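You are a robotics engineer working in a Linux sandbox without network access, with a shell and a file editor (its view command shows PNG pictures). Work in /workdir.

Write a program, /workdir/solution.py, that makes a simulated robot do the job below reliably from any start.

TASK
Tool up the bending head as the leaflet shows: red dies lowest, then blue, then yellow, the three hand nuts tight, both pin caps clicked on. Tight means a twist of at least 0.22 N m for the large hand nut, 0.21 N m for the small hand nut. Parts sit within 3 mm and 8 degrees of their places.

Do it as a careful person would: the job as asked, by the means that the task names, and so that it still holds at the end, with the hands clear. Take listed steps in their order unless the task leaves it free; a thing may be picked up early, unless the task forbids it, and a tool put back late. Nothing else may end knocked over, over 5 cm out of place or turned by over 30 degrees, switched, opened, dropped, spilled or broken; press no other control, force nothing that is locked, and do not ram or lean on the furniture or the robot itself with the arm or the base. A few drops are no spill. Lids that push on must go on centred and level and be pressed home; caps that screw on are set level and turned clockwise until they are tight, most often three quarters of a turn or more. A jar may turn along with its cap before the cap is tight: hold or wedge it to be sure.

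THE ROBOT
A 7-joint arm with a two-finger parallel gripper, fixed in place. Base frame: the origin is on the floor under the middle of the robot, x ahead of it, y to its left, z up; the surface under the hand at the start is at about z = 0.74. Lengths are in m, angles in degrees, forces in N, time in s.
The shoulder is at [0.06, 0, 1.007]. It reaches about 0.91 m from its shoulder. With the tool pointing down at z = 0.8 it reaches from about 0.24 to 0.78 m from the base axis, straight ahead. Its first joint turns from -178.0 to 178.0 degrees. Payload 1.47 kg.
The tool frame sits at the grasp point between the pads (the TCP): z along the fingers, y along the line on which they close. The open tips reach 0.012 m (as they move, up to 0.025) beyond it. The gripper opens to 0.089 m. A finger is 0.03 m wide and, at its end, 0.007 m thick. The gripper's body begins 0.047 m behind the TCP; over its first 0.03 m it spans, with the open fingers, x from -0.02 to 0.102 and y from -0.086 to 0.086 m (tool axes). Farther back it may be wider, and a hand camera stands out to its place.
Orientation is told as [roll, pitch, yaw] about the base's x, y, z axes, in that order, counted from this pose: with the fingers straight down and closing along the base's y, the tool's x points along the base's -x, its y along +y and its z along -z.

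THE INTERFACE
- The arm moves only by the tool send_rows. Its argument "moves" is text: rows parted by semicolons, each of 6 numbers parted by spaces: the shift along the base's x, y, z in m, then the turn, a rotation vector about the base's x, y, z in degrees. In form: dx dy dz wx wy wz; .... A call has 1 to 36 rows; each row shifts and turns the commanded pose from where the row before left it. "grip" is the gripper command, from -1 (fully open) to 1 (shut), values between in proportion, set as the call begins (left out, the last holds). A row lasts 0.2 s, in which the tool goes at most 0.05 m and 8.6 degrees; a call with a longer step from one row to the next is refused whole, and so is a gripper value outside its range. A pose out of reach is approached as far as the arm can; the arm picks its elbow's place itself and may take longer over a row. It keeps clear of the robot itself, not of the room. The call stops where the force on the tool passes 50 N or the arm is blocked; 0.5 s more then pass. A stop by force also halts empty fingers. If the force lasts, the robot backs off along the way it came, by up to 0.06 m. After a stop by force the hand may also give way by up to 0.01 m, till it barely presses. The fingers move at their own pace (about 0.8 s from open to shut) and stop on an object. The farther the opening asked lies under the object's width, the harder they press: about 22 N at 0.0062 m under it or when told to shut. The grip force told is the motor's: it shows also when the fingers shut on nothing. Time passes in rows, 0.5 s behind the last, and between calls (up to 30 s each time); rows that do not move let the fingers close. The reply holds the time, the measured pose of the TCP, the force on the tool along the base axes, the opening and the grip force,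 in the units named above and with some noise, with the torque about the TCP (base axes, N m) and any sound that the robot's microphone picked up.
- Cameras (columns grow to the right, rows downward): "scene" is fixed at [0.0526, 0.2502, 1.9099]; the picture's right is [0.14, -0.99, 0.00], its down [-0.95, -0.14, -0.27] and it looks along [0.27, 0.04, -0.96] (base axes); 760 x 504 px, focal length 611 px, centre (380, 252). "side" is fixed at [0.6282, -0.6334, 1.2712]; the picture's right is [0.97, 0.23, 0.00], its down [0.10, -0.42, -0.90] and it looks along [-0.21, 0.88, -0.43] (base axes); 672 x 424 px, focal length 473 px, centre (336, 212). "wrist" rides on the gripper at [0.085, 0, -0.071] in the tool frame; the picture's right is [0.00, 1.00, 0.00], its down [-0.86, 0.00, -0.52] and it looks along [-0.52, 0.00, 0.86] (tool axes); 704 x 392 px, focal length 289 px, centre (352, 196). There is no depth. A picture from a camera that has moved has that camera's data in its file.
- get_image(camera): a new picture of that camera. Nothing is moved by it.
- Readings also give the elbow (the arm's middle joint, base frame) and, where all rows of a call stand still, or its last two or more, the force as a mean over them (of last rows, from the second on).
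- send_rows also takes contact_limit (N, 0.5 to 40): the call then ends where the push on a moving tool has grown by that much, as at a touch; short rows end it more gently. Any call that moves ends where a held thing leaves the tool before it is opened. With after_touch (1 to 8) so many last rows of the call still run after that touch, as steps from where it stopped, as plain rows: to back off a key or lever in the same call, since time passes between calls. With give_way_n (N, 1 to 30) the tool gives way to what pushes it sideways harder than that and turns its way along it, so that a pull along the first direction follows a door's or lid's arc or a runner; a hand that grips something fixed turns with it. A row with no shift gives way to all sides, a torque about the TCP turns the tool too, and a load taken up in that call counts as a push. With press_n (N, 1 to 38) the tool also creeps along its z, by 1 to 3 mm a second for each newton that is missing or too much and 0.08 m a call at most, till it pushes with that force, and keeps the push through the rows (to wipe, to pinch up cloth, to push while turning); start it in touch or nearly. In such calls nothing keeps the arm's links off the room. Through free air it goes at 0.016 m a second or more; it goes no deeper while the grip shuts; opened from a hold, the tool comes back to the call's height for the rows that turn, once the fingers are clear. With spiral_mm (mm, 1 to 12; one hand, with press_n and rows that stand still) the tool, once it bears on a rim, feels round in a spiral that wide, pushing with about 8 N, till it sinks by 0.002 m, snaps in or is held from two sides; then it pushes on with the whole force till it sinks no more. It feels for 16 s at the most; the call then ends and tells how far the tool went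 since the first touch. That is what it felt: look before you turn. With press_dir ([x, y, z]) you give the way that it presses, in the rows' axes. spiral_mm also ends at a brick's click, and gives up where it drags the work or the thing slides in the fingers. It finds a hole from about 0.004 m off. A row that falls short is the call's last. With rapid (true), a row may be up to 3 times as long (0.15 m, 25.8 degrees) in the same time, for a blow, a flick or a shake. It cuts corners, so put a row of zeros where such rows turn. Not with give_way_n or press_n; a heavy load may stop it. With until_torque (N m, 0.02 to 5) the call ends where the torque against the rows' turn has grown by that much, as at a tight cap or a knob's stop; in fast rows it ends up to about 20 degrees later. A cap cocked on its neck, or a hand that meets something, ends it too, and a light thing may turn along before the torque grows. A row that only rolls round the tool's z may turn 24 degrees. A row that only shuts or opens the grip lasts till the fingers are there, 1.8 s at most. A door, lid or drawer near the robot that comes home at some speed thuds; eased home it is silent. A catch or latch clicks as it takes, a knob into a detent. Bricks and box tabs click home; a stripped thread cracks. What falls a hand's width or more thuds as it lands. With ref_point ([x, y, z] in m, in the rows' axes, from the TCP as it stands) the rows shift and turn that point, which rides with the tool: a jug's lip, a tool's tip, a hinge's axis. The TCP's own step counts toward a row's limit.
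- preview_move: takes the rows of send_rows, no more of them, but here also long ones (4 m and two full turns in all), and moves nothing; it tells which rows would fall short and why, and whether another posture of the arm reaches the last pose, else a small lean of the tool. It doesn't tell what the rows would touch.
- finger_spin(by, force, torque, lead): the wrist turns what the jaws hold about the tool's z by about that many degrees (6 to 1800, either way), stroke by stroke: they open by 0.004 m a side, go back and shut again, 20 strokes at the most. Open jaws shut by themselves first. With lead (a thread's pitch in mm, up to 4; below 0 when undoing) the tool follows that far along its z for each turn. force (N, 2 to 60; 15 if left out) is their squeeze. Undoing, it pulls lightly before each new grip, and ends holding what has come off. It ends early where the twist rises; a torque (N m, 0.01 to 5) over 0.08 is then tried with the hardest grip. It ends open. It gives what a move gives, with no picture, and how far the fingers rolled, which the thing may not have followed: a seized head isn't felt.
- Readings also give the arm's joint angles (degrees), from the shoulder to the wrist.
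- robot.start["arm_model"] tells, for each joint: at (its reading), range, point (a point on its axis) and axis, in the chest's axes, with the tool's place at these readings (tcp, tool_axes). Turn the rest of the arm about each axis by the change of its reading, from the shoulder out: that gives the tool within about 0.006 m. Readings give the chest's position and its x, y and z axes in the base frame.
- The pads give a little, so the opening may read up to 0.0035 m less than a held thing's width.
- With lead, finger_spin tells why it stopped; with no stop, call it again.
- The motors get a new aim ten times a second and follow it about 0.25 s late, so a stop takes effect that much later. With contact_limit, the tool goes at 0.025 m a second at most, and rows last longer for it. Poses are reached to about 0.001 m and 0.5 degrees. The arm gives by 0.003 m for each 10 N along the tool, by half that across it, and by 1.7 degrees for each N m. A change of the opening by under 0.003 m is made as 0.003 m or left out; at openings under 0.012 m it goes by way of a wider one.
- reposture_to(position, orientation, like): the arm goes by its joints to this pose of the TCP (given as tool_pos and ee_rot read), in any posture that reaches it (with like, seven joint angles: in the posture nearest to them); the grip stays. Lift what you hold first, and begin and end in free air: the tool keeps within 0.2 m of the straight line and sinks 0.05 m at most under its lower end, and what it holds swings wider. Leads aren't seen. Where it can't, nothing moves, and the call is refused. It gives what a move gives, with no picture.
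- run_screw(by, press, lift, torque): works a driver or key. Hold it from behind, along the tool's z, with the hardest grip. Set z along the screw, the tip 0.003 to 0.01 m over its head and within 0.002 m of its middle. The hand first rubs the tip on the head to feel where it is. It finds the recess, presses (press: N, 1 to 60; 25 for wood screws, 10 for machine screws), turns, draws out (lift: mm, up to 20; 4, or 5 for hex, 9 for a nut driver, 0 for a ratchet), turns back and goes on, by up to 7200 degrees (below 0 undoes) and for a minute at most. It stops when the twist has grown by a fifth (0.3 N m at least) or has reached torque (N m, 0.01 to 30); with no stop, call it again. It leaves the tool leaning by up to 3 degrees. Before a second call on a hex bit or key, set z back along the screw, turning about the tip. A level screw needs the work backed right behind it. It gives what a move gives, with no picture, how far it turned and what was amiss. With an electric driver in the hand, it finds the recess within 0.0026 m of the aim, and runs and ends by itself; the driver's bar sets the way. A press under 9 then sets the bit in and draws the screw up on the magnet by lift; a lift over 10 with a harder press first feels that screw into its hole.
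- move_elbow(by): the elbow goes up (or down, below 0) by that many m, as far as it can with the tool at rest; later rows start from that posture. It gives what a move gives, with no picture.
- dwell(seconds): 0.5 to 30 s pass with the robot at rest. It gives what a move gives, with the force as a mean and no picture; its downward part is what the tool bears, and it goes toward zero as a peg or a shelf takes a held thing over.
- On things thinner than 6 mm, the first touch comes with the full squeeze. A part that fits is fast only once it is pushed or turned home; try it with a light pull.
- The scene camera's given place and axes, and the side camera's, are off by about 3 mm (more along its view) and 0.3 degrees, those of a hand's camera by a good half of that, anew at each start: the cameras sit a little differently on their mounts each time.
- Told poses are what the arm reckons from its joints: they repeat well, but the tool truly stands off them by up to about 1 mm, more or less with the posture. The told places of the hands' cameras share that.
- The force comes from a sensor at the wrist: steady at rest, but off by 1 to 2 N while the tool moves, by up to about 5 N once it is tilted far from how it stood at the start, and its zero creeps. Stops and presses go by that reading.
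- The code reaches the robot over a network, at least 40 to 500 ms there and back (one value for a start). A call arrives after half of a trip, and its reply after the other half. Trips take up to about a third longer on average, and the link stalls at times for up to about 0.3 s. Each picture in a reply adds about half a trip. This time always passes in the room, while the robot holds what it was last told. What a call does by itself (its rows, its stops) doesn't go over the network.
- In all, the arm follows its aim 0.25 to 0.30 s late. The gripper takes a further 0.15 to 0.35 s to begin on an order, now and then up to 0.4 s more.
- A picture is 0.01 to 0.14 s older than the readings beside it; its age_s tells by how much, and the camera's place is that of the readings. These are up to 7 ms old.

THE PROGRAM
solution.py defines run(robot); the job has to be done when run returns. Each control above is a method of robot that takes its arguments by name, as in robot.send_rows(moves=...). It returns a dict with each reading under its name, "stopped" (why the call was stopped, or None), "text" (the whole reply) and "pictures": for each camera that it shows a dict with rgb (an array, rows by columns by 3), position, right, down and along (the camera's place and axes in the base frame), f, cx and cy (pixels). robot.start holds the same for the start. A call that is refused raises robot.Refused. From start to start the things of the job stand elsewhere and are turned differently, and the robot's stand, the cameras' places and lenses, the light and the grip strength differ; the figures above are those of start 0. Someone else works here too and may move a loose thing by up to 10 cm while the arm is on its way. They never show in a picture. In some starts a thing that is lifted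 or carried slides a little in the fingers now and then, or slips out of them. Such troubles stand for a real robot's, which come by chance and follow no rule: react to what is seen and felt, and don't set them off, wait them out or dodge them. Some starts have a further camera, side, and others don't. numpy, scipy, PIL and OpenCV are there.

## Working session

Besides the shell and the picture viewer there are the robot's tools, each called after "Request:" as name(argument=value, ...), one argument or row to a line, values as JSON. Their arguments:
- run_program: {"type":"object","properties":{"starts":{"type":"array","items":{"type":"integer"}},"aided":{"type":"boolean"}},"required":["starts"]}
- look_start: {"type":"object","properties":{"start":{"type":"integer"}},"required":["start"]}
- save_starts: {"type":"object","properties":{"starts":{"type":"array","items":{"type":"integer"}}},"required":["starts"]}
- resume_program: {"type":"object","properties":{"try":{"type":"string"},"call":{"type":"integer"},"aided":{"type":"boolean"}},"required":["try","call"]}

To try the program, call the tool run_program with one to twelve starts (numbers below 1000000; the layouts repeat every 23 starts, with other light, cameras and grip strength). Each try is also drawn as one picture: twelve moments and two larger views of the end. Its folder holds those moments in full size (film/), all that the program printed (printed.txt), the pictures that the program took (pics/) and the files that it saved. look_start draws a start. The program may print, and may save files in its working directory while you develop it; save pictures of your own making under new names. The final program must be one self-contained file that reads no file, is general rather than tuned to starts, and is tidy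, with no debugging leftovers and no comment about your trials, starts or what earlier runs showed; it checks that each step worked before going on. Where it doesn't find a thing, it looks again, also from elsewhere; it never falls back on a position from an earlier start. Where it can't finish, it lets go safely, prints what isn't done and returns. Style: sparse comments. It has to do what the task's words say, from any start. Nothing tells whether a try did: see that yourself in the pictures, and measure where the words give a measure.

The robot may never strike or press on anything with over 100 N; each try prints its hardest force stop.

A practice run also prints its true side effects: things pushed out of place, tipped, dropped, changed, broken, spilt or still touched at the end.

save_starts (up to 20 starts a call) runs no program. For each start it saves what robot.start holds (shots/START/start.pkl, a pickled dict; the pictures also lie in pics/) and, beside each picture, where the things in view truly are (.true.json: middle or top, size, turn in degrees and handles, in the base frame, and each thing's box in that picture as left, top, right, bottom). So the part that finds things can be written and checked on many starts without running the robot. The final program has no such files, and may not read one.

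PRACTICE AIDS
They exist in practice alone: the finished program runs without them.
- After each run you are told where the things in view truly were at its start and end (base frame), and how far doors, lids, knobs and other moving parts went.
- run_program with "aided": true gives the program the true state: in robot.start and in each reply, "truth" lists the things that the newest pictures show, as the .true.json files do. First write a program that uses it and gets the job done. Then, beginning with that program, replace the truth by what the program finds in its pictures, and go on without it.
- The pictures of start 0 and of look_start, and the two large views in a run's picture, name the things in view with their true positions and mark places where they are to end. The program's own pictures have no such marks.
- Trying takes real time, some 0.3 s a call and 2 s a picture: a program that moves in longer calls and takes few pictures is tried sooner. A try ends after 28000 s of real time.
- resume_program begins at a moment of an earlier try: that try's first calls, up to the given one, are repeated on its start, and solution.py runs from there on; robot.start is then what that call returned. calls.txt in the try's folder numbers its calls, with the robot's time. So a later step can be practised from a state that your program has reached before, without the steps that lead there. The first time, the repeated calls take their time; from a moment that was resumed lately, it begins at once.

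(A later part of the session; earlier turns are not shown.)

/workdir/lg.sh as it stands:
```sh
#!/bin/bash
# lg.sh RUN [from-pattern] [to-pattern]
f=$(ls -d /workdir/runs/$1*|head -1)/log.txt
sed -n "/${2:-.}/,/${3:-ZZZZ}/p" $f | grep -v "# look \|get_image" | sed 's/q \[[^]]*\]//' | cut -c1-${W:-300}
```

Request:
run_program(
  starts=[8,9,16,20,13,21,2,4,17,12],
)

```text
start 8: the program ran to its end; ended at 224 s after 70 calls; force stops 0; side effects: none; picture: runs/021_start8/film.png
truly, at the start (base frame, m): large bend die middle [0.516, 0.441, 0.755], turned 156.0 degrees; medium bend die middle [0.124, 0.449, 0.753], turned 45.0 degrees; small bend die middle [0.362, 0.685, 0.751], turned 173.0 degrees; large clamp die middle [0.264, 0.585, 0.755], turned 92.0 degrees; medium clamp die middle [0.207, 0.693, 0.753], turned -28.0 degrees; small clamp die middle [0.069, 0.538, 0.751], turned -16.0 degrees; large wiper die middle [0.576, 0.288, 0.755], turned -149.0 degrees; medium wiper die middle [0.531, 0.195, 0.753], turned 63.0 degrees; small wiper die middle [0.239, 0.293, 0.751], turned 168.0 degrees; large pressure die middle [0.641, -0.031, 0.755], turned 128.0 degrees; medium pressure die middle [0.834, 0.101, 0.753], turned -115.0 degrees; small pressure die middle [0.52, 0.046, 0.751], turned 53.0 degrees; drive pin middle [0.138, 0.606, 0.799], turned 40.0 degrees; tie bar middle [0.755, 0.217, 0.748], turned 50.0 degrees; small hand nut middle [0.292, 0.238, 0.754], turned -81.0 degrees; large hand nut middle [0.325, 0.503, 0.754], turned -57.0 degrees
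truly, at the end (base frame, m): large bend die middle [0.516, 0.441, 0.755], turned 156.0 degrees; medium bend die middle [0.124, 0.449, 0.753], turned 45.0 degrees; small bend die middle [0.362, 0.685, 0.751], turned 173.0 degrees; large clamp die middle [0.264, 0.585, 0.755], turned 92.0 degrees; medium clamp die middle [0.207, 0.693, 0.753], turned -28.0 degrees; small clamp die middle [0.069, 0.538, 0.751], turned -16.0 degrees; large wiper die middle [0.576, 0.288, 0.755], turned -149.0 degrees; medium wiper die middle [0.531, 0.195, 0.753], turned 63.0 degrees; small wiper die middle [0.239, 0.293, 0.751], turned 168.0 degrees; large pressure die middle [0.641, -0.031, 0.755], turned 128.0 degrees; medium pressure die middle [0.834, 0.101, 0.753], turned -115.0 degrees; small pressure die middle [0.52, 0.046, 0.751], turned 53.0 degrees; drive pin middle [0.138, 0.606, 0.799], turned 40.0 degrees; tie bar middle [0.755, 0.217, 0.748], turned 50.0 degrees; small hand nut middle [0.292, 0.238, 0.754], turned -81.0 degrees; large hand nut middle [0.325, 0.503, 0.754], turned -57.0 degrees
Trying again: the red bend die cannot be gripped.
Trying again: the red bend die cannot be gripped.
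Trying again: the red bend die cannot be gripped.
Trying again: the red bend die cannot be gripped.
Trying again: the red bend die cannot be gripped.
Trying again: the red bend die cannot be gripped.
Trying again: the red bend die cannot be gripped.
Trying again: the red bend die cannot be gripped.
Traceback (most recent call last):
  File "solution.py", line 1841, in run
    j.dump(len(j.fitted)); j.do(j.steps[len(j.fitted)])
                           ~~~~^^^^^^^^^^^^^^^^^^^^^^^^
  File "solution.py", line 1750, in do
    raise Failure(f"the {step.kind} could not be fitted")
<run_path>.Failure: the red bend die could not be fitted

calls 70 real 278 s

start 9: the program ran to its end; ended at 1500 s after 452 calls; force stops 0; side effects: none; picture: runs/021_start9/film.png
truly, at the start (base frame, m): large bend die middle [0.113, 0.634, 0.755], turned -113.0 degrees; medium bend die middle [0.105, 0.49, 0.753], turned -64.0 degrees; small bend die middle [0.274, 0.666, 0.751], turned -42.0 degrees; large clamp die middle [-0.003, 0.75, 0.755], turned -138.0 degrees; medium clamp die middle [0.182, 0.455, 0.753], turned -43.0 degrees; small clamp die middle [0.495, 0.345, 0.751], turned -62.0 degrees; large wiper die middle [0.411, 0.259, 0.755], turned 16.0 degrees; medium wiper die middle [0.588, 0.248, 0.753], turned 60.0 degrees; small wiper die middle [0.377, 0.175, 0.751], turned -39.0 degrees; large pressure die middle [0.52, 0.145, 0.755], turned -26.0 degrees; medium pressure die middle [0.603, 0.062, 0.753], turned 132.0 degrees; small pressure die middle [0.753, 0.148, 0.751], turned -138.0 degrees; drive pin middle [0.16, 0.777, 0.799], turned 58.0 degrees; tie bar middle [0.681, 0.387, 0.748], turned 113.0 degrees; small hand nut middle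 [0.454, 0.603, 0.754], turned -96.0 degrees; large hand nut middle [0.357, 0.315, 0.754], turned 33.0 degrees
truly, at the end (base frame, m): large bend die middle [0.394, 0.465, 0.795], turned -45.0 degrees; medium bend die middle [0.395, 0.465, 0.823], turned -45.0 degrees; small bend die middle [0.395, 0.465, 0.847], turned -45.0 degrees; large clamp die middle [0.363, 0.518, 0.795], turned -45.0 degrees; medium clamp die middle [0.363, 0.518, 0.823], turned -45.0 degrees; small clamp die middle [0.363, 0.518, 0.847], turned -45.0 degrees; large wiper die middle [0.416, 0.417, 0.795], turned -47.0 degrees; medium wiper die middle [0.416, 0.416, 0.823], turned -45.0 degrees; small wiper die middle [0.416, 0.417, 0.847], turned -45.0 degrees; large pressure die middle [0.368, 0.382, 0.795], turned -46.0 degrees; medium pressure die middle [0.368, 0.382, 0.823], turned -45.0 degrees; small pressure die middle [0.368, 0.382, 0.847], turned -45.0 degrees; drive pin middle [0.41, 0.485, 0.826], turned 20.0 degrees; tie bar middle [0.436, 0.453, 0.866], turned -9.0 degrees; small hand nut middle [0.429, 0.409, 0.871], turned -151.0 degrees; large hand nut middle [0.481, 0.445, 0.888], turned -72.0 degrees
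Trying again: the drive pin is not on its seat.
Trying again: the drive pin is not on its seat.
fitted 19
calls 452 real 1123 s

start 16: the program ran to its end; ended at 584 s after 299 calls; force stops 0; side effects: none; picture: runs/021_start16/film.png
truly, at the start (base frame, m): large bend die middle [0.333, 0.488, 0.755], turned 174.0 degrees; medium bend die middle [0.219, 0.361, 0.753], turned -65.0 degrees; small bend die middle [0.593, 0.443, 0.751], turned 163.0 degrees; large clamp die middle [0.173, 0.497, 0.755], turned -79.0 degrees; medium clamp die middle [0.329, 0.258, 0.753], turned 79.0 degrees; small clamp die middle [0.387, 0.701, 0.751], turned 65.0 degrees; large wiper die middle [0.812, 0.174, 0.755], turned 124.0 degrees; medium wiper die middle [0.803, 0.346, 0.753], turned -58.0 degrees; small wiper die middle [0.56, 0.104, 0.751], turned 74.0 degrees; large pressure die middle [0.61, -0.084, 0.755], turned -55.0 degrees; medium pressure die middle [0.675, -0.022, 0.753], turned 55.0 degrees; small pressure die middle [0.767, 0.052, 0.751], turned -164.0 degrees; drive pin middle [0.259, 0.609, 0.799], turned 53.0 degrees; tie bar middle [0.682, 0.206, 0.748], turned -75.0 degrees; small hand nut middle [0.397, 0.288, 0.754], turned 9.0 degrees; large hand nut middle [0.493, 0.149, 0.754], turned -168.0 degrees
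truly, at the end (base frame, m): large bend die middle [0.535, 0.325, 0.795], turned -31.0 degrees; medium bend die middle [0.219, 0.361, 0.753], turned -65.0 degrees; small bend die middle [0.593, 0.443, 0.751], turned 163.0 degrees; large clamp die middle [0.173, 0.497, 0.755], turned -79.0 degrees; medium clamp die middle [0.329, 0.258, 0.753], turned 79.0 degrees; small clamp die middle [0.387, 0.701, 0.751], turned 65.0 degrees; large wiper die middle [0.812, 0.174, 0.755], turned 124.0 degrees; medium wiper die middle [0.803, 0.346, 0.753], turned -58.0 degrees; small wiper die middle [0.56, 0.104, 0.751], turned 74.0 degrees; large pressure die middle [0.61, -0.084, 0.755], turned -55.0 degrees; medium pressure die middle [0.675, -0.022, 0.753], turned 55.0 degrees; small pressure die middle [0.767, 0.052, 0.751], turned -164.0 degrees; drive pin middle [0.259, 0.609, 0.799], turned 53.0 degrees; tie bar middle [0.682, 0.206, 0.748], turned -75.0 degrees; small hand nut middle [0.397, 0.288, 0.754], turned 9.0 degrees; large hand nut middle [0.493, 0.149, 0.754], turned -168.0 degrees
Trying again: the red bend die is not on its seat.
Trying again: the red bend die is not on its seat.
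Trying again: the red bend die is not on its seat.
Trying again: the red bend die is not on its seat.
Trying again: the red bend die is not on its seat.
Trying again: the red bend die is not on its seat.
Trying again: the red bend die is not on its seat.
Trying again: the red bend die is not on its seat.
Traceback (most recent call last):
  File "solution.py", line 1841, in run
    j.dump(len(j.fitted)); j.do(j.steps[len(j.fitted)])
                           ~~~~^^^^^^^^^^^^^^^^^^^^^^^^
  File "solution.py", line 1750, in do
    raise Failure(f"the {step.kind} could not be fitted")
<run_path>.Failure: the red bend die could not be fitted

calls 299 real 383 s

start 20: the program ran to its end; ended at 1397 s after 428 calls; force stops 0; side effects: none; picture: runs/021_start20/film.png
truly, at the start (base frame, m): large bend die middle [0.604, 0.221, 0.755], turned 8.0 degrees; medium bend die middle [0.499, 0.28, 0.753], turned 124.0 degrees; small bend die middle [0.719, 0.252, 0.751], turned 37.0 degrees; large clamp die middle [0.381, 0.317, 0.755], turned -160.0 degrees; medium clamp die middle [0.741, 0.383, 0.753], turned 131.0 degrees; small clamp die middle [0.571, 0.514, 0.751], turned 21.0 degrees; large wiper die middle [0.733, 0.005, 0.755], turned 37.0 degrees; medium wiper die middle [0.74, -0.212, 0.753], turned -118.0 degrees; small wiper die middle [0.424, -0.088, 0.751], turned 104.0 degrees; large pressure die middle [0.578, -0.153, 0.755], turned 70.0 degrees; medium pressure die middle [0.48, -0.197, 0.753], turned -136.0 degrees; small pressure die middle [0.615, -0.309, 0.751], turned -99.0 degrees; drive pin middle [0.679, 0.462, 0.799], turned 2.0 degrees; tie bar middle [0.494, -0.434, 0.748], turned 79.0 degrees; small hand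 nut middle [0.493, -0.328, 0.754], turned 35.0 degrees; large hand nut middle [0.452, 0.034, 0.754], turned 103.0 degrees
truly, at the end (base frame, m): large bend die middle [0.608, 0.05, 0.795], turned -90.0 degrees; medium bend die middle [0.608, 0.05, 0.823], turned -90.0 degrees; small bend die middle [0.608, 0.05, 0.847], turned -90.0 degrees; large clamp die middle [0.623, 0.108, 0.795], turned -90.0 degrees; medium clamp die middle [0.624, 0.109, 0.823], turned -90.0 degrees; small clamp die middle [0.623, 0.109, 0.847], turned -90.0 degrees; large wiper die middle [0.588, 0.0, 0.795], turned -90.0 degrees; medium wiper die middle [0.588, 0.001, 0.823], turned -90.0 degrees; small wiper die middle [0.588, 0.0, 0.847], turned -90.0 degrees; large pressure die middle [0.53, 0.01, 0.795], turned -89.0 degrees; medium pressure die middle [0.53, 0.01, 0.823], turned -90.0 degrees; small pressure die middle [0.53, 0.01, 0.847], turned -90.0 degrees; drive pin middle [0.633, 0.053, 0.826], turned -26.0 degrees; tie bar middle [0.628, 0.013, 0.866], turned 126.0 degrees; small hand nut middle [0.593, -0.014, 0.871], turned -10.0 degrees; large hand nut middle [0.6, 0.05, 0.887], turned 62.0 degrees
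Trying again: the blue bend die was not gripped.
fitted 19
calls 428 real 1035 s

start 13: the program ran to its end; ended at 1295 s after 425 calls; force stops 0; side effects: none; picture: runs/021_start13/film.png
truly, at the start (base frame, m): large bend die middle [0.688, 0.293, 0.755], turned -51.0 degrees; medium bend die middle [0.374, 0.29, 0.753], turned -55.0 degrees; small bend die middle [0.596, 0.377, 0.751], turned -101.0 degrees; large clamp die middle [0.43, 0.475, 0.755], turned -120.0 degrees; medium clamp die middle [0.477, 0.638, 0.753], turned 75.0 degrees; small clamp die middle [0.346, 0.555, 0.751], turned -135.0 degrees; large wiper die middle [0.924, -0.054, 0.755], turned 162.0 degrees; medium wiper die middle [0.669, -0.222, 0.753], turned 99.0 degrees; small wiper die middle [0.586, 0.005, 0.751], turned -126.0 degrees; large pressure die middle [0.711, 0.118, 0.755], turned -1.0 degrees; medium pressure die middle [0.84, 0.04, 0.753], turned -139.0 degrees; small pressure die middle [0.764, -0.092, 0.751], turned -109.0 degrees; drive pin middle [0.3, 0.4, 0.799], turned 50.0 degrees; tie bar middle [0.865, 0.138, 0.748], turned -54.0 degrees; small hand nut middle [0.702, -0.017, 0.754], turned 92.0 degrees; large hand nut middle [0.157, 0.323, 0.754], turned -83.0 degrees
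truly, at the end (base frame, m): large bend die middle [0.571, 0.218, 0.795], turned -44.0 degrees; medium bend die middle [0.571, 0.218, 0.823], turned -45.0 degrees; small bend die middle [0.572, 0.218, 0.847], turned -45.0 degrees; large clamp die middle [0.54, 0.27, 0.795], turned -45.0 degrees; medium clamp die middle [0.541, 0.27, 0.823], turned -45.0 degrees; small clamp die middle [0.541, 0.27, 0.847], turned -45.0 degrees; large wiper die middle [0.592, 0.168, 0.795], turned -44.0 degrees; medium wiper die middle [0.592, 0.168, 0.823], turned -45.0 degrees; small wiper die middle [0.593, 0.169, 0.847], turned -45.0 degrees; large pressure die middle [0.544, 0.135, 0.795], turned -45.0 degrees; medium pressure die middle [0.545, 0.134, 0.823], turned -45.0 degrees; small pressure die middle [0.544, 0.134, 0.847], turned -45.0 degrees; drive pin middle [0.587, 0.238, 0.826], turned 4.0 degrees; tie bar middle [0.612, 0.205, 0.866], turned -9.0 degrees; small hand nut middle [0.606, 0.162, 0.871], turned 33.0 degrees; large hand nut middle [0.566, 0.212, 0.888], turned -129.0 degrees
fitted 19
calls 425 real 951 s

start 21: the program ran to its end; ended at 1263 s after 406 calls; force stops 0; side effects: none; picture: runs/021_start21/film.png
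truly, at the start (base frame, m): large bend die middle [0.62, 0.349, 0.755], turned -86.0 degrees; medium bend die middle [0.157, 0.349, 0.753], turned -80.0 degrees; small bend die middle [0.252, 0.183, 0.751], turned -7.0 degrees; large clamp die middle [0.31, 0.257, 0.755], turned -90.0 degrees; medium clamp die middle [0.24, 0.401, 0.753], turned 145.0 degrees; small clamp die middle [0.107, 0.574, 0.751], turned 150.0 degrees; large wiper die middle [0.724, -0.137, 0.755], turned 85.0 degrees; medium wiper die middle [0.62, 0.195, 0.753], turned 17.0 degrees; small wiper die middle [0.41, 0.14, 0.751], turned 51.0 degrees; large pressure die middle [0.641, -0.063, 0.755], turned -45.0 degrees; medium pressure die middle [0.84, 0.029, 0.753], turned -102.0 degrees; small pressure die middle [0.676, 0.037, 0.751], turned -41.0 degrees; drive pin middle [0.319, 0.493, 0.799], turned 47.0 degrees; tie bar middle [0.743, 0.113, 0.748], turned -3.0 degrees; small hand nut middle [0.573, 0.06, 0.754], turned -32.0 degrees; large hand nut middle [0.144, 0.476, 0.754], turned 8.0 degrees
truly, at the end (base frame, m): large bend die middle [0.501, 0.288, 0.795], turned -45.0 degrees; medium bend die middle [0.501, 0.288, 0.823], turned -45.0 degrees; small bend die middle [0.501, 0.289, 0.847], turned -45.0 degrees; large clamp die middle [0.47, 0.341, 0.795], turned -45.0 degrees; medium clamp die middle [0.47, 0.34, 0.823], turned -45.0 degrees; small clamp die middle [0.47, 0.341, 0.847], turned -44.0 degrees; large wiper die middle [0.521, 0.239, 0.795], turned -44.0 degrees; medium wiper die middle [0.522, 0.239, 0.823], turned -45.0 degrees; small wiper die middle [0.522, 0.239, 0.847], turned -45.0 degrees; large pressure die middle [0.474, 0.205, 0.795], turned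 -45.0 degrees; medium pressure die middle [0.474, 0.205, 0.823], turned -45.0 degrees; small pressure die middle [0.474, 0.204, 0.847], turned -45.0 degrees; drive pin middle [0.517, 0.308, 0.826], turned 32.0 degrees; tie bar middle [0.542, 0.276, 0.866], turned -9.0 degrees; small hand nut middle [0.535, 0.233, 0.871], turned -88.0 degrees; large hand nut middle [0.495, 0.283, 0.887], turned -74.0 degrees
fitted 19
calls 406 real 915 s

start 2: the program ran to its end; ended at 1581 s after 525 calls; force stops 0; side effects: none; picture: runs/021_start2/film.png
truly, at the start (base frame, m): large bend die middle [0.414, 0.304, 0.755], turned 80.0 degrees; medium bend die middle [0.061, 0.713, 0.753], turned 160.0 degrees; small bend die middle [0.374, 0.676, 0.751], turned 85.0 degrees; large clamp die middle [0.143, 0.437, 0.755], turned 6.0 degrees; medium clamp die middle [0.28, 0.618, 0.753], turned 52.0 degrees; small clamp die middle [0.088, 0.545, 0.751], turned 116.0 degrees; large wiper die middle [0.566, 0.144, 0.755], turned -8.0 degrees; medium wiper die middle [0.688, -0.03, 0.753], turned 53.0 degrees; small wiper die middle [0.679, 0.061, 0.751], turned -122.0 degrees; large pressure die middle [0.842, 0.248, 0.755], turned 44.0 degrees; medium pressure die middle [0.683, 0.435, 0.753], turned 133.0 degrees; small pressure die middle [0.624, 0.218, 0.751], turned -58.0 degrees; drive pin middle [0.218, 0.663, 0.799], turned 38.0 degrees; tie bar middle [0.718, 0.313, 0.748], turned -52.0 degrees; small hand nut middle [0.365, 0.53, 0.754], turned -1.0 degrees; large hand nut middle [0.169, 0.563, 0.754], turned 135.0 degrees
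truly, at the end (base frame, m): large bend die middle [0.501, 0.43, 0.795], turned -45.0 degrees; medium bend die middle [0.501, 0.43, 0.823], turned -45.0 degrees; small bend die middle [0.501, 0.43, 0.847], turned -45.0 degrees; large clamp die middle [0.47, 0.481, 0.795], turned -45.0 degrees; medium clamp die middle [0.47, 0.482, 0.823], turned -45.0 degrees; small clamp die middle [0.47, 0.482, 0.847], turned -45.0 degrees; large wiper die middle [0.522, 0.38, 0.795], turned -43.0 degrees; medium wiper die middle [0.522, 0.381, 0.823], turned -45.0 degrees; small wiper die middle [0.522, 0.381, 0.847], turned -45.0 degrees; large pressure die middle [0.474, 0.346, 0.795], turned -45.0 degrees; medium pressure die middle [0.474, 0.346, 0.823], turned -45.0 degrees; small pressure die middle [0.474, 0.346, 0.847], turned -45.0 degrees; drive pin middle [0.517, 0.45, 0.826], turned 23.0 degrees; tie bar middle [0.541, 0.417, 0.866], turned -9.0 degrees; small hand nut middle [0.535, 0.374, 0.871], turned -142.0 degrees; large hand nut middle [0.495, 0.424, 0.887], turned 47.0 degrees
Trying again: the large hand nut is not on its seat.
Trying again: the large hand nut is not on its seat.
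Trying again: the large hand nut is not on its seat.
fitted 19
calls 525 real 1226 s

start 4: the program ran to its end; ended at 657 s after 204 calls; force stops 0; side effects: none; picture: runs/021_start4/film.png
truly, at the start (base frame, m): large bend die middle [0.725, -0.079, 0.755], turned -119.0 degrees; medium bend die middle [0.523, 0.095, 0.753], turned 12.0 degrees; small bend die middle [0.672, 0.075, 0.751], turned -60.0 degrees; large clamp die middle [0.47, 0.219, 0.755], turned -42.0 degrees; medium clamp die middle [0.76, 0.077, 0.753], turned 71.0 degrees; small clamp die middle [0.476, -0.036, 0.751], turned -95.0 degrees; large wiper die middle [0.688, -0.378, 0.755], turned 48.0 degrees; medium wiper die middle [0.549, -0.405, 0.753], turned -38.0 degrees; small wiper die middle [0.453, -0.441, 0.751], turned 100.0 degrees; large pressure die middle [0.457, -0.594, 0.755], turned 93.0 degrees; medium pressure die middle [0.615, -0.555, 0.753], turned 152.0 degrees; small pressure die middle [0.529, -0.571, 0.751], turned -98.0 degrees; drive pin middle [0.646, 0.185, 0.799], turned 28.0 degrees; tie bar middle [0.766, -0.506, 0.748], turned 145.0 degrees; small hand nut middle [0.445, -0.217, 0.754], turned 146.0 degrees; large hand nut middle [0.456, -0.152, 0.754], turned -80.0 degrees
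truly, at the end (base frame, m): large bend die middle [0.462, 0.037, 0.776], turned 0.0 degrees; medium bend die middle [0.523, 0.095, 0.753], turned 12.0 degrees; small bend die middle [0.661, 0.019, 0.751], turned -55.0 degrees; large clamp die middle [0.47, 0.219, 0.755], turned -42.0 degrees; medium clamp die middle [0.76, 0.077, 0.753], turned 71.0 degrees; small clamp die middle [0.476, -0.036, 0.751], turned -95.0 degrees; large wiper die middle [0.688, -0.378, 0.755], turned 48.0 degrees; medium wiper die middle [0.549, -0.405, 0.753], turned -38.0 degrees; small wiper die middle [0.453, -0.441, 0.751], turned 100.0 degrees; large pressure die middle [0.457, -0.594, 0.755], turned 93.0 degrees; medium pressure die middle [0.615, -0.555, 0.753], turned 152.0 degrees; small pressure die middle [0.529, -0.571, 0.751], turned -98.0 degrees; drive pin middle [0.646, 0.185, 0.799], turned 28.0 degrees; tie bar middle [0.766, -0.506, 0.748], turned 145.0 degrees; small hand nut middle [0.445, -0.217, 0.754], turned 146.0 degrees; large hand nut middle [0.456, -0.152, 0.754], turned -80.0 degrees
Trying again: the move was stopped: stopped in row 9: the held thing left the tool; the commanded pose is now the measured one.
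Trying again: the move was stopped: None.
Trying again: the move was stopped: None.
Trying again: the move was stopped: None.
Trying again: the move was stopped: None.
Trying again: the move was stopped: None.
Trying again: the move was stopped: None.
Trying again: the move was stopped: None.
Traceback (most recent call last):
  File "solution.py", line 1841, in run
    j.dump(len(j.fitted)); j.do(j.steps[len(j.fitted)])
                           ~~~~^^^^^^^^^^^^^^^^^^^^^^^^
  File "solution.py", line 1750, in do
    raise Failure(f"the {step.kind} could not be fitted")
<run_path>.Failure: the red bend die could not be fitted

calls 204 real 722 s

start 17: the program ran to its end; ended at 1372 s after 417 calls; force stops 0; side effects: none; picture: runs/021_start17/film.png
truly, at the start (base frame, m): large bend die middle [0.225, 0.432, 0.755], turned -60.0 degrees; medium bend die middle [0.091, 0.398, 0.753], turned -128.0 degrees; small bend die middle [0.524, 0.426, 0.751], turned -172.0 degrees; large clamp die middle [0.032, 0.48, 0.755], turned -45.0 degrees; medium clamp die middle [0.106, 0.56, 0.753], turned -126.0 degrees; small clamp die middle [0.35, 0.553, 0.751], turned -91.0 degrees; large wiper die middle [0.783, 0.232, 0.755], turned -132.0 degrees; medium wiper die middle [0.39, 0.171, 0.753], turned 80.0 degrees; small wiper die middle [0.618, -0.012, 0.751], turned -76.0 degrees; large pressure die middle [0.38, 0.064, 0.755], turned 127.0 degrees; medium pressure die middle [0.648, 0.085, 0.753], turned -73.0 degrees; small pressure die middle [0.87, 0.07, 0.751], turned -106.0 degrees; drive pin middle [0.235, 0.609, 0.799], turned 56.0 degrees; tie bar middle [0.647, 0.3, 0.748], turned -30.0 degrees; small hand nut middle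 [0.297, 0.23, 0.754], turned -111.0 degrees; large hand nut middle [0.563, 0.16, 0.754], turned -81.0 degrees
truly, at the end (base frame, m): large bend die middle [0.465, 0.324, 0.795], turned -45.0 degrees; medium bend die middle [0.465, 0.324, 0.823], turned -45.0 degrees; small bend die middle [0.465, 0.324, 0.847], turned -45.0 degrees; large clamp die middle [0.434, 0.377, 0.795], turned -45.0 degrees; medium clamp die middle [0.434, 0.376, 0.823], turned -45.0 degrees; small clamp die middle [0.434, 0.376, 0.847], turned -45.0 degrees; large wiper die middle [0.486, 0.275, 0.795], turned -47.0 degrees; medium wiper die middle [0.487, 0.275, 0.823], turned -45.0 degrees; small wiper die middle [0.487, 0.275, 0.847], turned -45.0 degrees; large pressure die middle [0.439, 0.24, 0.795], turned -45.0 degrees; medium pressure die middle [0.439, 0.241, 0.823], turned -45.0 degrees; small pressure die middle [0.439, 0.24, 0.847], turned -45.0 degrees; drive pin middle [0.481, 0.344, 0.826], turned 11.0 degrees; tie bar middle [0.506, 0.311, 0.866], turned -9.0 degrees; small hand nut middle [0.5, 0.268, 0.871], turned 151.0 degrees; large hand nut middle [0.552, 0.304, 0.888], turned -67.0 degrees
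fitted 19
calls 417 real 1033 s

start 12: the program ran to its end; ended at 1308 s after 432 calls; force stops 0; side effects: none; picture: runs/021_start12/film.png
truly, at the start (base frame, m): large bend die middle [0.204, 0.625, 0.755], turned 172.0 degrees; medium bend die middle [0.276, 0.293, 0.753], turned 55.0 degrees; small bend die middle [0.31, 0.544, 0.751], turned -73.0 degrees; large clamp die middle [0.153, 0.349, 0.755], turned -116.0 degrees; medium clamp die middle [0.322, 0.679, 0.753], turned 35.0 degrees; small clamp die middle [0.095, 0.44, 0.751], turned 72.0 degrees; large wiper die middle [0.629, -0.041, 0.755], turned 139.0 degrees; medium wiper die middle [0.718, 0.326, 0.753], turned -20.0 degrees; small wiper die middle [0.423, 0.163, 0.751], turned -132.0 degrees; large pressure die middle [0.486, 0.034, 0.755], turned 53.0 degrees; medium pressure die middle [0.8, 0.191, 0.753], turned -80.0 degrees; small pressure die middle [0.573, 0.119, 0.751], turned 75.0 degrees; drive pin middle [0.065, 0.535, 0.799], turned 50.0 degrees; tie bar middle [0.502, 0.249, 0.748], turned 74.0 degrees; small hand nut middle [0.46, 0.465, 0.754], turned -128.0 degrees; large hand nut middle [0.305, 0.184, 0.754], turned -13.0 degrees
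truly, at the end (base frame, m): large bend die middle [0.394, 0.395, 0.795], turned -44.0 degrees; medium bend die middle [0.395, 0.395, 0.823], turned -44.0 degrees; small bend die middle [0.395, 0.395, 0.847], turned -46.0 degrees; large clamp die middle [0.363, 0.447, 0.795], turned -45.0 degrees; medium clamp die middle [0.364, 0.447, 0.823], turned -45.0 degrees; small clamp die middle [0.363, 0.447, 0.847], turned -45.0 degrees; large wiper die middle [0.416, 0.346, 0.795], turned -45.0 degrees; medium wiper die middle [0.416, 0.345, 0.823], turned -45.0 degrees; small wiper die middle [0.416, 0.345, 0.847], turned -45.0 degrees; large pressure die middle [0.368, 0.311, 0.795], turned -44.0 degrees; medium pressure die middle [0.368, 0.311, 0.823], turned -45.0 degrees; small pressure die middle [0.368, 0.311, 0.847], turned -45.0 degrees; drive pin middle [0.41, 0.415, 0.826], turned 5.0 degrees; tie bar middle [0.435, 0.382, 0.866], turned -9.0 degrees; small hand nut middle [0.429, 0.339, 0.871], turned 158.0 degrees; large hand nut middle [0.389, 0.389, 0.887], turned -11.0 degrees
Trying again: the blue bend die was not gripped.
fitted 19
calls 432 real 966 s
```

```bash
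cd /workdir; echo S16; W=230 ./lg.sh 021_start16 "STATE 0" "STATE r" | tail -32; echo S4; W=260 ./lg.sh 021_start4 "STATE 0" | grep -v "travel.*w [0-9.]* 0.[0-9] *$" | head -60
```

```text
S16
45 113.6 line 6  [ -5.2   7.9 187. ] F [0.1, -0.1, -0.1] M [0.02, 0.02, -0.01] w 77.7 0.0  
46 115.8 travel 6  [ 49.4   7.6 214.3] F [0.0, 0.1, 0.2] M [-0.02, 0.0, 0.0] w 77.7 0.0  
   # seat red bend die [ 0.16  0.21  0.35  0.    0.   14.79] 0.89
48 118.1 square_up 1 {'grip': -0.06} [ 49.5   7.7 214.3] F [-0.1, -0.1, 0.0] M [0.0, -0.01, 0.0] w 47.6 0.1  
49 122.7 travel 18  [-10.1  44.6 189.1] F [0.0, -0.2, -0.1] M [0.03, 0.0, 0.0] w 47.6 0.1  
50 124.8 line 6  [-10.9  44.8 113.9] F [-0.4, 0.0, 0.4] M [0.0, -0.05, -0.01] w 47.6 0.1  
51 127.7 line 9 {'contact_limit': 5.0} [-10.   45.   93.1] F [-0.4, -0.3, 1.5] M [0.01, 0.04, 0.01] w 47.6 0.3  ['stopped in row 9 touch']
52 129.7 square_up 1 {'grip': 1.0} [-8.7 45.2 94.4] F [0.6, -1.5, 3.1] M [-0.08, 0.0, 0.01] w 0.0 18.7  
53 131.4 square_up 1 {'grip': 0.03} [-9.9 44.8 93.4] F [0.6, -0.8, 1.9] M [0.01, 0.02, 0.0] w 43.5 0.1  
54 133.8 line 7  [-10.4  44.9 193.3] F [0.0, -0.4, -0.2] M [0.05, 0.01, 0.0] w 43.5 0.1  
55 136.1 travel 7  [ -0.5 -41.8 214.5] F [0.0, 0.2, -0.1] M [-0.03, 0.0, -0.01] w 43.5 0.1  
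   # seat red bend die [-0.04  0.43  0.46  0.    0.   14.59] 0.99
57 138.4 square_up 1 {'grip': -0.06} [ -0.5 -41.7 214.4] F [0.1, 0.0, 0.1] M [0.0, 0.03, -0.01] w 47.6 0.0  
58 140.7 travel 7  [-10.1  44.6 189.6] F [-0.1, -0.1, 0.2] M [0.02, 0.0, -0.01] w 47.6 0.0  
59 142.8 line 6  [ -9.9  44.8 114.6] F [-0.4, 0.1, 0.2] M [-0.02, -0.05, 0.0] w 47.6 0.0  
60 145.8 line 9 {'contact_limit': 5.0} [-9.7 45.  93.4] F [-0.5, -0.2, 1.0] M [-0.01, 0.02, 0.01] w 47.6 0.2  ['stopped in row 9 touch']
61 147.5 square_up 1 {'grip': 1.0} [-8.8 45.1 94.6] F [1.0, -1.4, 3.1] M [-0.06, -0.01, 0.02] w 0.0 18.3  
62 149.2 square_up 1 {'grip': 0.03} [-10.3  44.6  93.9] F [-0.6, -1.6, 2.9] M [0.01, 0.08, 0.05] w 42.9 0.0  
63 151.6 line 7  [-10.5  44.6 193.2] F [0.0, 0.0, 0.2] M [0.0, -0.01, -0.01] w 42.9 0.1  
64 153.9 travel 7  [ -0.7 -41.9 214.6] F [0.1, -0.1, 0.2] M [0.02, 0.02, -0.01] w 42.9 0.1  
   # seat red bend die [-0.04  0.32  0.51  0.    0.   14.27] 0.99
66 156.1 square_up 1 {'grip': -0.06} [ -0.6 -41.8 214.7] F [0.1, -0.1, 0.1] M [0.02, 0.01, -0.01] w 46.7 0.0  
67 158.4 travel 7  [-10.6  45.3 189.5] F [0.1, -0.2, 0.3] M [0.02, 0.02, -0.01] w 46.7 0.0  
68 160.6 line 6  [-10.4  45.3 114. ] F [-0.1, -0.1, 0.3] M [0.01, -0.02, -0.01] w 46.7 0.0  
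69 163.5 line 9 {'contact_limit': 5.0} [-9.9 45.1 93.6] F [-0.6, -0.4, 1.3] M [0.01, 0.01, 0.01] w 47.3 0.3  ['stopped in row 9 touch']
70 165.2 square_up 1 {'grip': 1.0} [-10.2  44.5  94.4] F [-0.3, 0.0, 2.9] M [-0.05, 0.01, -0.02] w 0.0 17.4  
71 166.9 square_up 1 {'grip': 0.03} [-9.9 44.9 93.7] F [-0.3, -1.5, 2.4] M [0.02, 0.03, 0.02] w 42.9 0.0  
72 169.2 line 7  [-10.6  44.6 193.5] F [-0.1, 0.0, 0.0] M [0.0, -0.01, -0.01] w 42.9 0.0  
73 171.6 travel 7  [ -0.5 -41.5 214.6] F [0.1, -0.1, 0.2] M [0.02, 0.01, -0.01] w 42.9 0.1  
   # seat red bend die [ 0.09  0.24  0.38  0.    0.   14.08] 0.98
   # SETBACK the red bend die is not on its seat
   # STATE r74 call 74
S4
   # STATE 0 call 32
33 82.6 stand_off 1 {'grip': -0.89} [-17.5  69.8 235.6] F [0.0, -0.3, 0.4] M [0.03, 0.01, 0.02] w 84.1 0.1  
   # off [-0.37  1.01 -0.55 -0.09  0.05 -0.07]
   # grip red bend die [-120.  125.   15.] [ -6. 671. 771.  68.  -0.  -0.] cost 0 w 72 skew 0 stops 0 open 84
36 91.1 line 2  [-123.4  127.4   69.7] F [0.0, 0.0, 0.2] M [0.01, 0.0, -0.01] w 84.1 0.0  
37 93.7 line 8 {'contact_limit': 6.0} [-123.7  127.4   30.9] F [-0.2, -0.1, 0.2] M [0.01, -0.02, 0.0] w 84.1 0.1  
38 95.7 grasp 1 {'grip': 1.0} [-123.5  127.4   31.1] F [-0.9, 0.0, 0.2] M [-0.04, -0.15, 0.01] w 71.9 22.1  
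39 97.8 line 6  [-123.4  126.8   74.9] F [-0.1, -0.1, -5.6] M [0.02, 0.01, -0.01] w 71.6 21.2  
40 101.3 travel 16  [-64.   76.5 175.7] F [-0.1, 0.4, 0.0] M [-0.06, -0.02, 0.0] w 0.0 17.5  ['heard: thud', 'stopped in row 9: the held thing left the tool; the commanded pose is now the measured one']
   # SETBACK the move was stopped: stopped in row 9: the held thing left the tool; the commanded pose is now the measured one
   # STATE r40 call 40
42 103.9 let_go 1 {'grip': -0.76} [-63.8  76.3 175.3] F [0.1, 0.1, 0.0] M [-0.02, 0.01, 0.0] w 77.7 0.1  
43 104.9 line 1  [-63.9  76.  180.6] F [0.1, 0.0, 0.0] M [0.0, 0.01, 0.0] w 77.7 0.1  
   # seat red bend die None
   # suspects red bend die [[-77.0, 147.0, 36.0]] 2.2s
   # off [ 0.02  0.28 -0.92 -0.17  0.1  -0.1 ]
   # examine red bend die (array([-77., 148.,  36.]), 'down', array([-0.,  1., -0.]), '0.60', np.True_) 93.9s
54 165.4 stand_off 1 {'grip': 0.05} [-76.6 147.2 136.2] F [0.0, -0.1, 0.1] M [0.01, 0.01, 0.0] w 42.3 0.0  
   # off [ 0.02 -0.98 -0.25 -0.03 -0.09 -0.03]
   # grip red bend die [-77. 148.  36.] [ -10.  699.  787. -120.   -0.   -0.] cost 26 w 30 skew 0 stops 3 open 42
56 168.7 line 2  [-78.8 149.   85.5] F [0.2, -0.1, -0.1] M [0.01, 0.02, 0.01] w 42.9 0.0  
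57 171.1 line 8 {'contact_limit': 6.0} [-79.3 149.2  47.2] F [0.1, -0.3, 0.1] M [0.04, 0.02, 0.01] w 42.3 0.0  
58 172.5 grasp 1 {'grip': 1.0} [-79.2 149.2  47.2] F [0.9, -0.5, 0.0] M [0.04, 0.04, 0.01] w 29.9 22.2  
59 174.5 line 6  [-78.8 148.8  91.5] F [0.0, -0.3, -5.2] M [0.02, 0.01, 0.0] w 29.9 21.8  
   # hold red bend die change(tool) (array([-0.57,  0.58,  0.28]), array([ 0.  , -0.01,  0.25])) 0.67
61 183.5 travel 35  [-189.2  119.4   91.6] F [-0.2, -0.2, -5.3] M [0.03, -0.03, 0.0] w 29.9 21.9  
62 186.1 line 8 {'contact_limit': 4.0} [-189.6  119.5   54.7] F [-0.1, -0.2, -5.3] M [0.03, 0.0, 0.01] w 29.9 22.0  
63 187.7 line 4 {'contact_limit': 4.0} [-189.6  119.6   47.2] F [-0.4, -0.3, -3.8] M [0.05, 0.03, 0.0] w 29.9 21.8  
64 189.2 let_go 1 {'grip': 0.1} [-189.9  119.6   46.4] F [0.2, -0.2, 0.2] M [0.04, 0.03, 0.0] w 40.0 0.1  
65 190.6 line 3  [-189.4  119.3   90.6] F [-0.1, -0.4, -0.4] M [0.05, -0.01, 0.0] w 40.0 0.1  
   # setdown red bend die [-192.  120.   36.] down [-0.  1. -0.] 17s
   # suspects red bend die [[-194.0, 120.0, 36.0], [-273.0, 72.0, 15.0]] 2.5s
   # examine red bend die (array([-193.,  119.,   36.]), 'down', array([-0.,  1.,  0.]), '0.66', np.True_) 11.2s
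74 219.6 stand_off 1 {'grip': 0.05} [-193.9  119.4  135.7] F [0.0, -0.5, -0.1] M [0.07, 0.01, 0.0] w 42.9 0.1  
   # off [ 0.93 -0.09 -0.68 -0.03 -0.08 -0.19]
   # grip red bend die [-193.  119.   36.] [ -0. 658. 783. -85. -50.  -4.] cost 27 w 30 skew 0 stops 2 open 42
76 224.0 line 2  [-227.4  116.4   68.7] F [-0.1, -0.5, -0.1] M [0.03, 0.02, 0.08] w 42.9 0.2  
77 226.4 line 8 {'contact_limit': 6.0} [-199.1  118.7   44.2] F [-0.1, -0.3, -0.1] M [0.02, 0.03, 0.07] w 42.9 0.1  
78 228.1 grasp 1 {'grip': 1.0} [-199.2  118.5   44.4] F [0.3, -0.6, 0.0] M [0.04, -0.04, 0.1] w 29.9 22.1  
79 230.3 line 6  [-199.   118.8   87.4] F [-0.4, -0.5, -5.6] M [0.06, 0.01, 0.11] w 29.9 21.5  
   # hold red bend die change(tool) (array([-0.39, -0.49,  0.98]), array([-0.37, 17.87, -0.75])) 0.67
81 233.4 travel 7  [-198.7  118.9   91.2] F [-0.1, -0.4, -5.1] M [0.09, 0.02, 0.04] w 29.9 22.0  
82 235.9 line 8 {'contact_limit': 4.0} [-198.3  118.7   54.7] F [-0.1, -0.7, -5.1] M [0.12, 0.02, 0.05] w 29.9 21.7  
83 237.5 line 4 {'contact_limit': 4.0} [-199.3  119.4   52.8] F [0.2, -0.5, -2.5] M [0.11, 0.04, 0.06] w 29.9 21.9  ['stopped in row 4 touch']
84 239.0 let_go 1 {'grip': 0.1} [-199.   119.    52.8] F [-0.1, -0.7, 0.0] M [0.08, 0.01, 0.04] w 40.0 0.0  
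85 240.7 line 4  [-221.6  115.6   90.6] F [-0.6, -0.9, -0.5] M [0.06, -0.03, 0.08] w 40.0 0.0  
   # setdown red bend die [-192.  120.   36.] down [-0.  1. -0.] 11s
   # suspects red bend die [[-224.0, 117.0, 36.0]] 1.5s
   # examine red bend die (array([-241.,  115.,   25.]), 'down', array([ 0.88,  0.48, -0.  ]), '0.62', np.True_) 49.9s
94 296.3 stand_off 1 {'grip': 0.17} [-223.9  117.5  134.8] F [0.2, -0.6, -0.2] M [0.08, 0.03, 0.0] w 36.8 0.0  
   # grip red bend die [-241.  115.   25.] [  3. 656. 780. -87.  30.   2.] cost 44 w 30 skew 0 stops 4 open 37
96 300.3 line 2  [-220.6  117.7   73. ] F [0.3, -0.5, 0.0] M [0.06, 0.04, 0.01] w 36.8 0.0  
97 302.7 line 8 {'contact_limit': 6.0} [-240.2  115.5   39.8] F [0.3, -0.2, -0.1] M [0.03, 0.03, 0.01] w 36.8 0.1  
98 304.4 grasp 1 {'grip': 1.0} [-239.8  115.6   40.2] F [0.6, -0.3, 0.1] M [0.0, 0.02, 0.03] w 29.9 21.5  
99 306.5 line 6  [-240.   114.6   83.3] F [0.2, -0.1, -5.8] M [0.04, 0.04, 0.0] w 29.9 22.2  
   # hold red bend die change(tool) (array([0.39, 0.23, 1.  ]), array([ 1.75,  5.99, -0.85])) 0.72
101 309.4 travel 6  [-190.1  120.5   83.5] F [0.3, -0.1, -5.3] M [0.01, 0.04, 0.02] w 29.9 21.8  
   # off [ 0.45 -0.66  1.01 -0.02 -0.24 -0.15]
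102 311.8 line 8 {'contact_limit': 4.0} [-190.1  121.    47.6] F [0.5, -0.1, -5.3] M [0.02, 0.07, 0.03] w 29.9 21.9  
103 313.6 line 4 {'contact_limit': 4.0} [-190.1  121.5   43. ] F [0.7, -0.3, -3.3] M [0.0, -0.01, 0.02] w 29.9 22.0  ['stopped in row 4 touch']
```

```bash
cd /workdir && W=240 ./lg.sh 021_start16 "STATE 0" "# seat" | cut -c1-200; W=200 ./lg.sh 021_start4 "^103 " | grep "#\|stopped\|heard" | grep -v "# off\|touch" | head -40; grep -B3 -A1 "stopped: None" runs/021_start4/log.txt | head -12 | cut -c1-250; ls runs/021_start4/*.jpg | head -40
```

```text
   # STATE 0 call 32
33 81.2 stand_off 1 {'grip': -0.89} [-10.1  67.6 235.6] F [-0.6, -0.9, 0.0] M [0.1, -0.07, 0.02] w 84.1 0.0  
34 85.0 travel 14  [-257.4  -16.7  102.6] F [-0.1, 0.1, 0.1] M [-0.02, -0.02, 0.0] w 84.1 0.1  
   # off [ 0.38 -0.59 -1.68  0.12  0.19 -0.08]
   # grip red bend die [-260.  -19.   15.] [ 60. 561. 771. -66.  -0.   0.] cost 0 w 72 skew 0 stops 0 open 84
36 87.8 line 2  [-258.1  -16.7   69.2] F [0.1, 0.3, 0.4] M [-0.03, 0.0, 0.0] w 84.1 0.0  
37 90.3 line 8 {'contact_limit': 6.0} [-257.9  -16.5   30.7] F [0.1, 0.0, 0.0] M [0.0, 0.01, 0.0] w 84.1 0.0  
38 92.4 grasp 1 {'grip': 1.0} [-257.8  -16.5   30.8] F [-0.3, -0.4, 0.9] M [-0.13, -0.05, -0.03] w 71.6 22.8  
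39 94.5 line 6  [-257.1  -16.9   74.2] F [-0.2, -0.2, -5.3] M [0.03, -0.02, -0.01] w 71.6 22.5  
40 102.6 travel 30  [ -4.2   8.5 190.5] F [-0.1, -0.1, -5.2] M [0.01, 0.0, 0.0] w 71.6 22.7  
   # hold red bend die change(tool) (array([-1.1 , -0.27,  0.1 ]), array([-0.  ,  0.  , -0.63])) 0.99
42 104.3 line 1  [ -5.    8.1 179.6] F [0.1, 0.3, -5.1] M [-0.04, 0.01, 0.0] w 71.6 22.6  
43 109.6 lower 22 {'contact_limit': 5.0} [ -4.3   8.  101. ] F [3.0, -0.5, -4.2] M [0.0, -0.02, 0.03] w 71.6 22.1  
   # lower red bend die end [-4.69  8.15 70.92] short 30 True calls 1
44 111.5 let_go 1 {'grip': -0.75} [ -4.8   8.5 100.7] F [-0.1, 0.0, 0.0] M [-0.01, -0.01, 0.0] w 77.7 0.0  
45 113.6 line 6  [ -5.2   7.9 187. ] F [0.1, -0.1, -0.1] M [0.02, 0.02, -0.01] w 77.7 0.0  
46 115.8 travel 6  [ 49.4   7.6 214.3] F [0.0, 0.1, 0.2] M [-0.02, 0.0, 0.0] w 77.7 0.0  
   # seat red bend die [ 0.16  0.21  0.35  0.    0.   14.79] 0.89
   # setdown red bend die [-192.  120.   24.] down [ 0.88  0.48 -0.  ] 13s
   # suspects red bend die [[-193.0, 120.0, 24.0]] 2.4s
   # examine red bend die (array([-193.,  120.,   25.]), 'down', array([0.88, 0.47, 0.01]), '0.66', np.True_) 12.3s
   # grip red bend die [-193.  120.   25.] [ -0. 659. 778. -82. -11.  -2.] cost 27 w 30 skew 0 stops 3 open 37
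   # hold red bend die change(tool) (array([1.9 , 2.74, 2.57]), array([-7.31, 18.66, -5.05])) 0.58
   # setdown red bend die [-216.  -24.   24.] down [ 0.88  0.48 -0.  ] 21s
   # suspects red bend die [[-207.0, -32.0, 36.0], [-219.0, 59.0, 15.0]] 5.2s
   # examine red bend die (array([-211.,  -28.,   25.]), 'down', array([0.88, 0.47, 0.  ]), '0.58', np.True_) 80.3s
   # grip red bend die [-211.  -28.   25.] [   1.  511.  774. -130.    8.   -7.] cost 26 w 30 skew 0 stops 3 open 42
   # hold red bend die change(tool) (array([-0.38,  0.37,  0.49]), array([-0.77, -8.51, -0.05])) 0.59
   # setdown red bend die [-240. -144.   36.] down [-0.  1. -0.] 16s
   # SETBACK the move was stopped: None
   # STATE r146 call 146
   # seat red bend die None
   # suspects red bend die [] 1.0s
   # suspects red bend die [[-242.0, -102.0, 24.0], [-223.0, 56.0, 15.0], [-223.0, 56.0, 15.0]] 3.1s
   # examine red bend die (array([-243., -102.,   25.]), 'down', array([ 0.88,  0.48, -0.  ]), '0.55', np.True_) 47.5s
   # grip red bend die [-243. -102.   25.] [  6. 425. 779.  -4.  -3. -50.] cost 61 w 30 skew 0 stops 4 open 37
   # hold red bend die change(tool) False 0.49
   # setdown red bend die [-240. -144.   24.] down [ 0.88  0.48 -0.  ] 10s
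   # suspects red bend die [[-240.0, -144.0, 24.0]] 1.1s
   # examine red bend die (array([-240., -144.,   25.]), 'down', array([0.88, 0.48, 0.01]), '0.58', np.True_) 53.1s
   # grip red bend die [-240. -144.   25.] [  6. 397. 774.  -4.   0.  10.] cost 26 w 30 skew 0 stops 3 open 42
   # hold red bend die change(tool) (array([ 0.03, -0.48,  0.64]), array([-0.04, -8.62, -0.5 ])) 0.58
   # setdown red bend die [-240. -144.   36.] down [-0.  1. -0.] 13s
   # suspects red bend die [[-238.0, -138.0, 36.0]] 0.9s
   # SETBACK the move was stopped: None
   # STATE r198 call 198
145 454.6 line 3  [-237.6 -164.    57.1] F [-0.1, -0.4, 0.5] M [-0.02, 0.04, 0.04] w 40.0 0.1 q [-62 -67 110 168 175  48 -99] ["out of reach, approached as far as the arm can: row 2 (row 2: the arm would meet the robot's body; short by 0.014 m and 0.
   # setdown red bend die [-240. -144.   36.] down [-0.  1. -0.] 16s
146 456.4 travel 11  [-238.8 -152.6  101.9] F [0.2, -0.4, 0.6] M [-0.02, 0.06, 0.04] w 40.0 0.1 q [ -58  -51   89  167  163   40 -113] ["out of reach, approached as far as the arm can: row 2 (row 2: the arm would meet the robot's body; short by 0.015
   # SETBACK the move was stopped: None
   # STATE r146 call 146
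--
196 643.2 travel 20  [-237.1 -137.5  135.5] F [0.0, -0.3, 0.2] M [0.03, 0.01, 0.0] w 40.0 0.2 q [  42   29  -50  106 -154  -58   46] 
197 get_image {'camera': 'wrist'}
198 649.8 travel 36  [-237.  -138.   135.3] F [0.1, -0.5, 0.1] M [0.07, 0.02, 0.01] w 40.0 0.1 q [  58   79 -100  114 -104  -95  175] ['out of reach, approached as far as the arm can: row 26 (row 26: joint 6, 7 at its end (1 is at the shoulder); shor
   # SETBACK the move was stopped: None
   # STATE r198 call 198
runs/021_start4/0020_calib.jpg
runs/021_start4/0022_look.jpg
runs/021_start4/0024_look.jpg
runs/021_start4/0026_look.jpg
runs/021_start4/0028_look.jpg
runs/021_start4/0030_look.jpg
runs/021_start4/0032_look.jpg
runs/021_start4/0035_look.jpg
runs/021_start4/0040_rec.jpg
runs/021_start4/0045_noseat.jpg
runs/021_start4/0047_look.jpg
runs/021_start4/0053_exam_red_bend_die.jpg
runs/021_start4/0060_hold_red_bend_die.jpg
runs/021_start4/0067_look.jpg
runs/021_start4/0073_exam_red_bend_die.jpg
runs/021_start4/0080_hold_red_bend_die.jpg
runs/021_start4/0087_look.jpg
runs/021_start4/0093_exam_red_bend_die.jpg
runs/021_start4/0100_hold_red_bend_die.jpg
runs/021_start4/0107_look.jpg
runs/021_start4/0113_exam_red_bend_die.jpg
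runs/021_start4/0120_hold_red_bend_die.jpg
runs/021_start4/0127_look.jpg
runs/021_start4/0133_exam_red_bend_die.jpg
runs/021_start4/0140_hold_red_bend_die.jpg
runs/021_start4/0146_rec.jpg
runs/021_start4/0149_noseat.jpg
runs/021_start4/0151_look.jpg
runs/021_start4/0153_look.jpg
runs/021_start4/0159_exam_red_bend_die.jpg
runs/021_start4/0166_hold_red_bend_die.jpg
runs/021_start4/0173_look.jpg
runs/021_start4/0179_exam_red_bend_die.jpg
runs/021_start4/0186_hold_red_bend_die.jpg
runs/021_start4/0193_look.jpg
runs/021_start4/0198_rec.jpg
```

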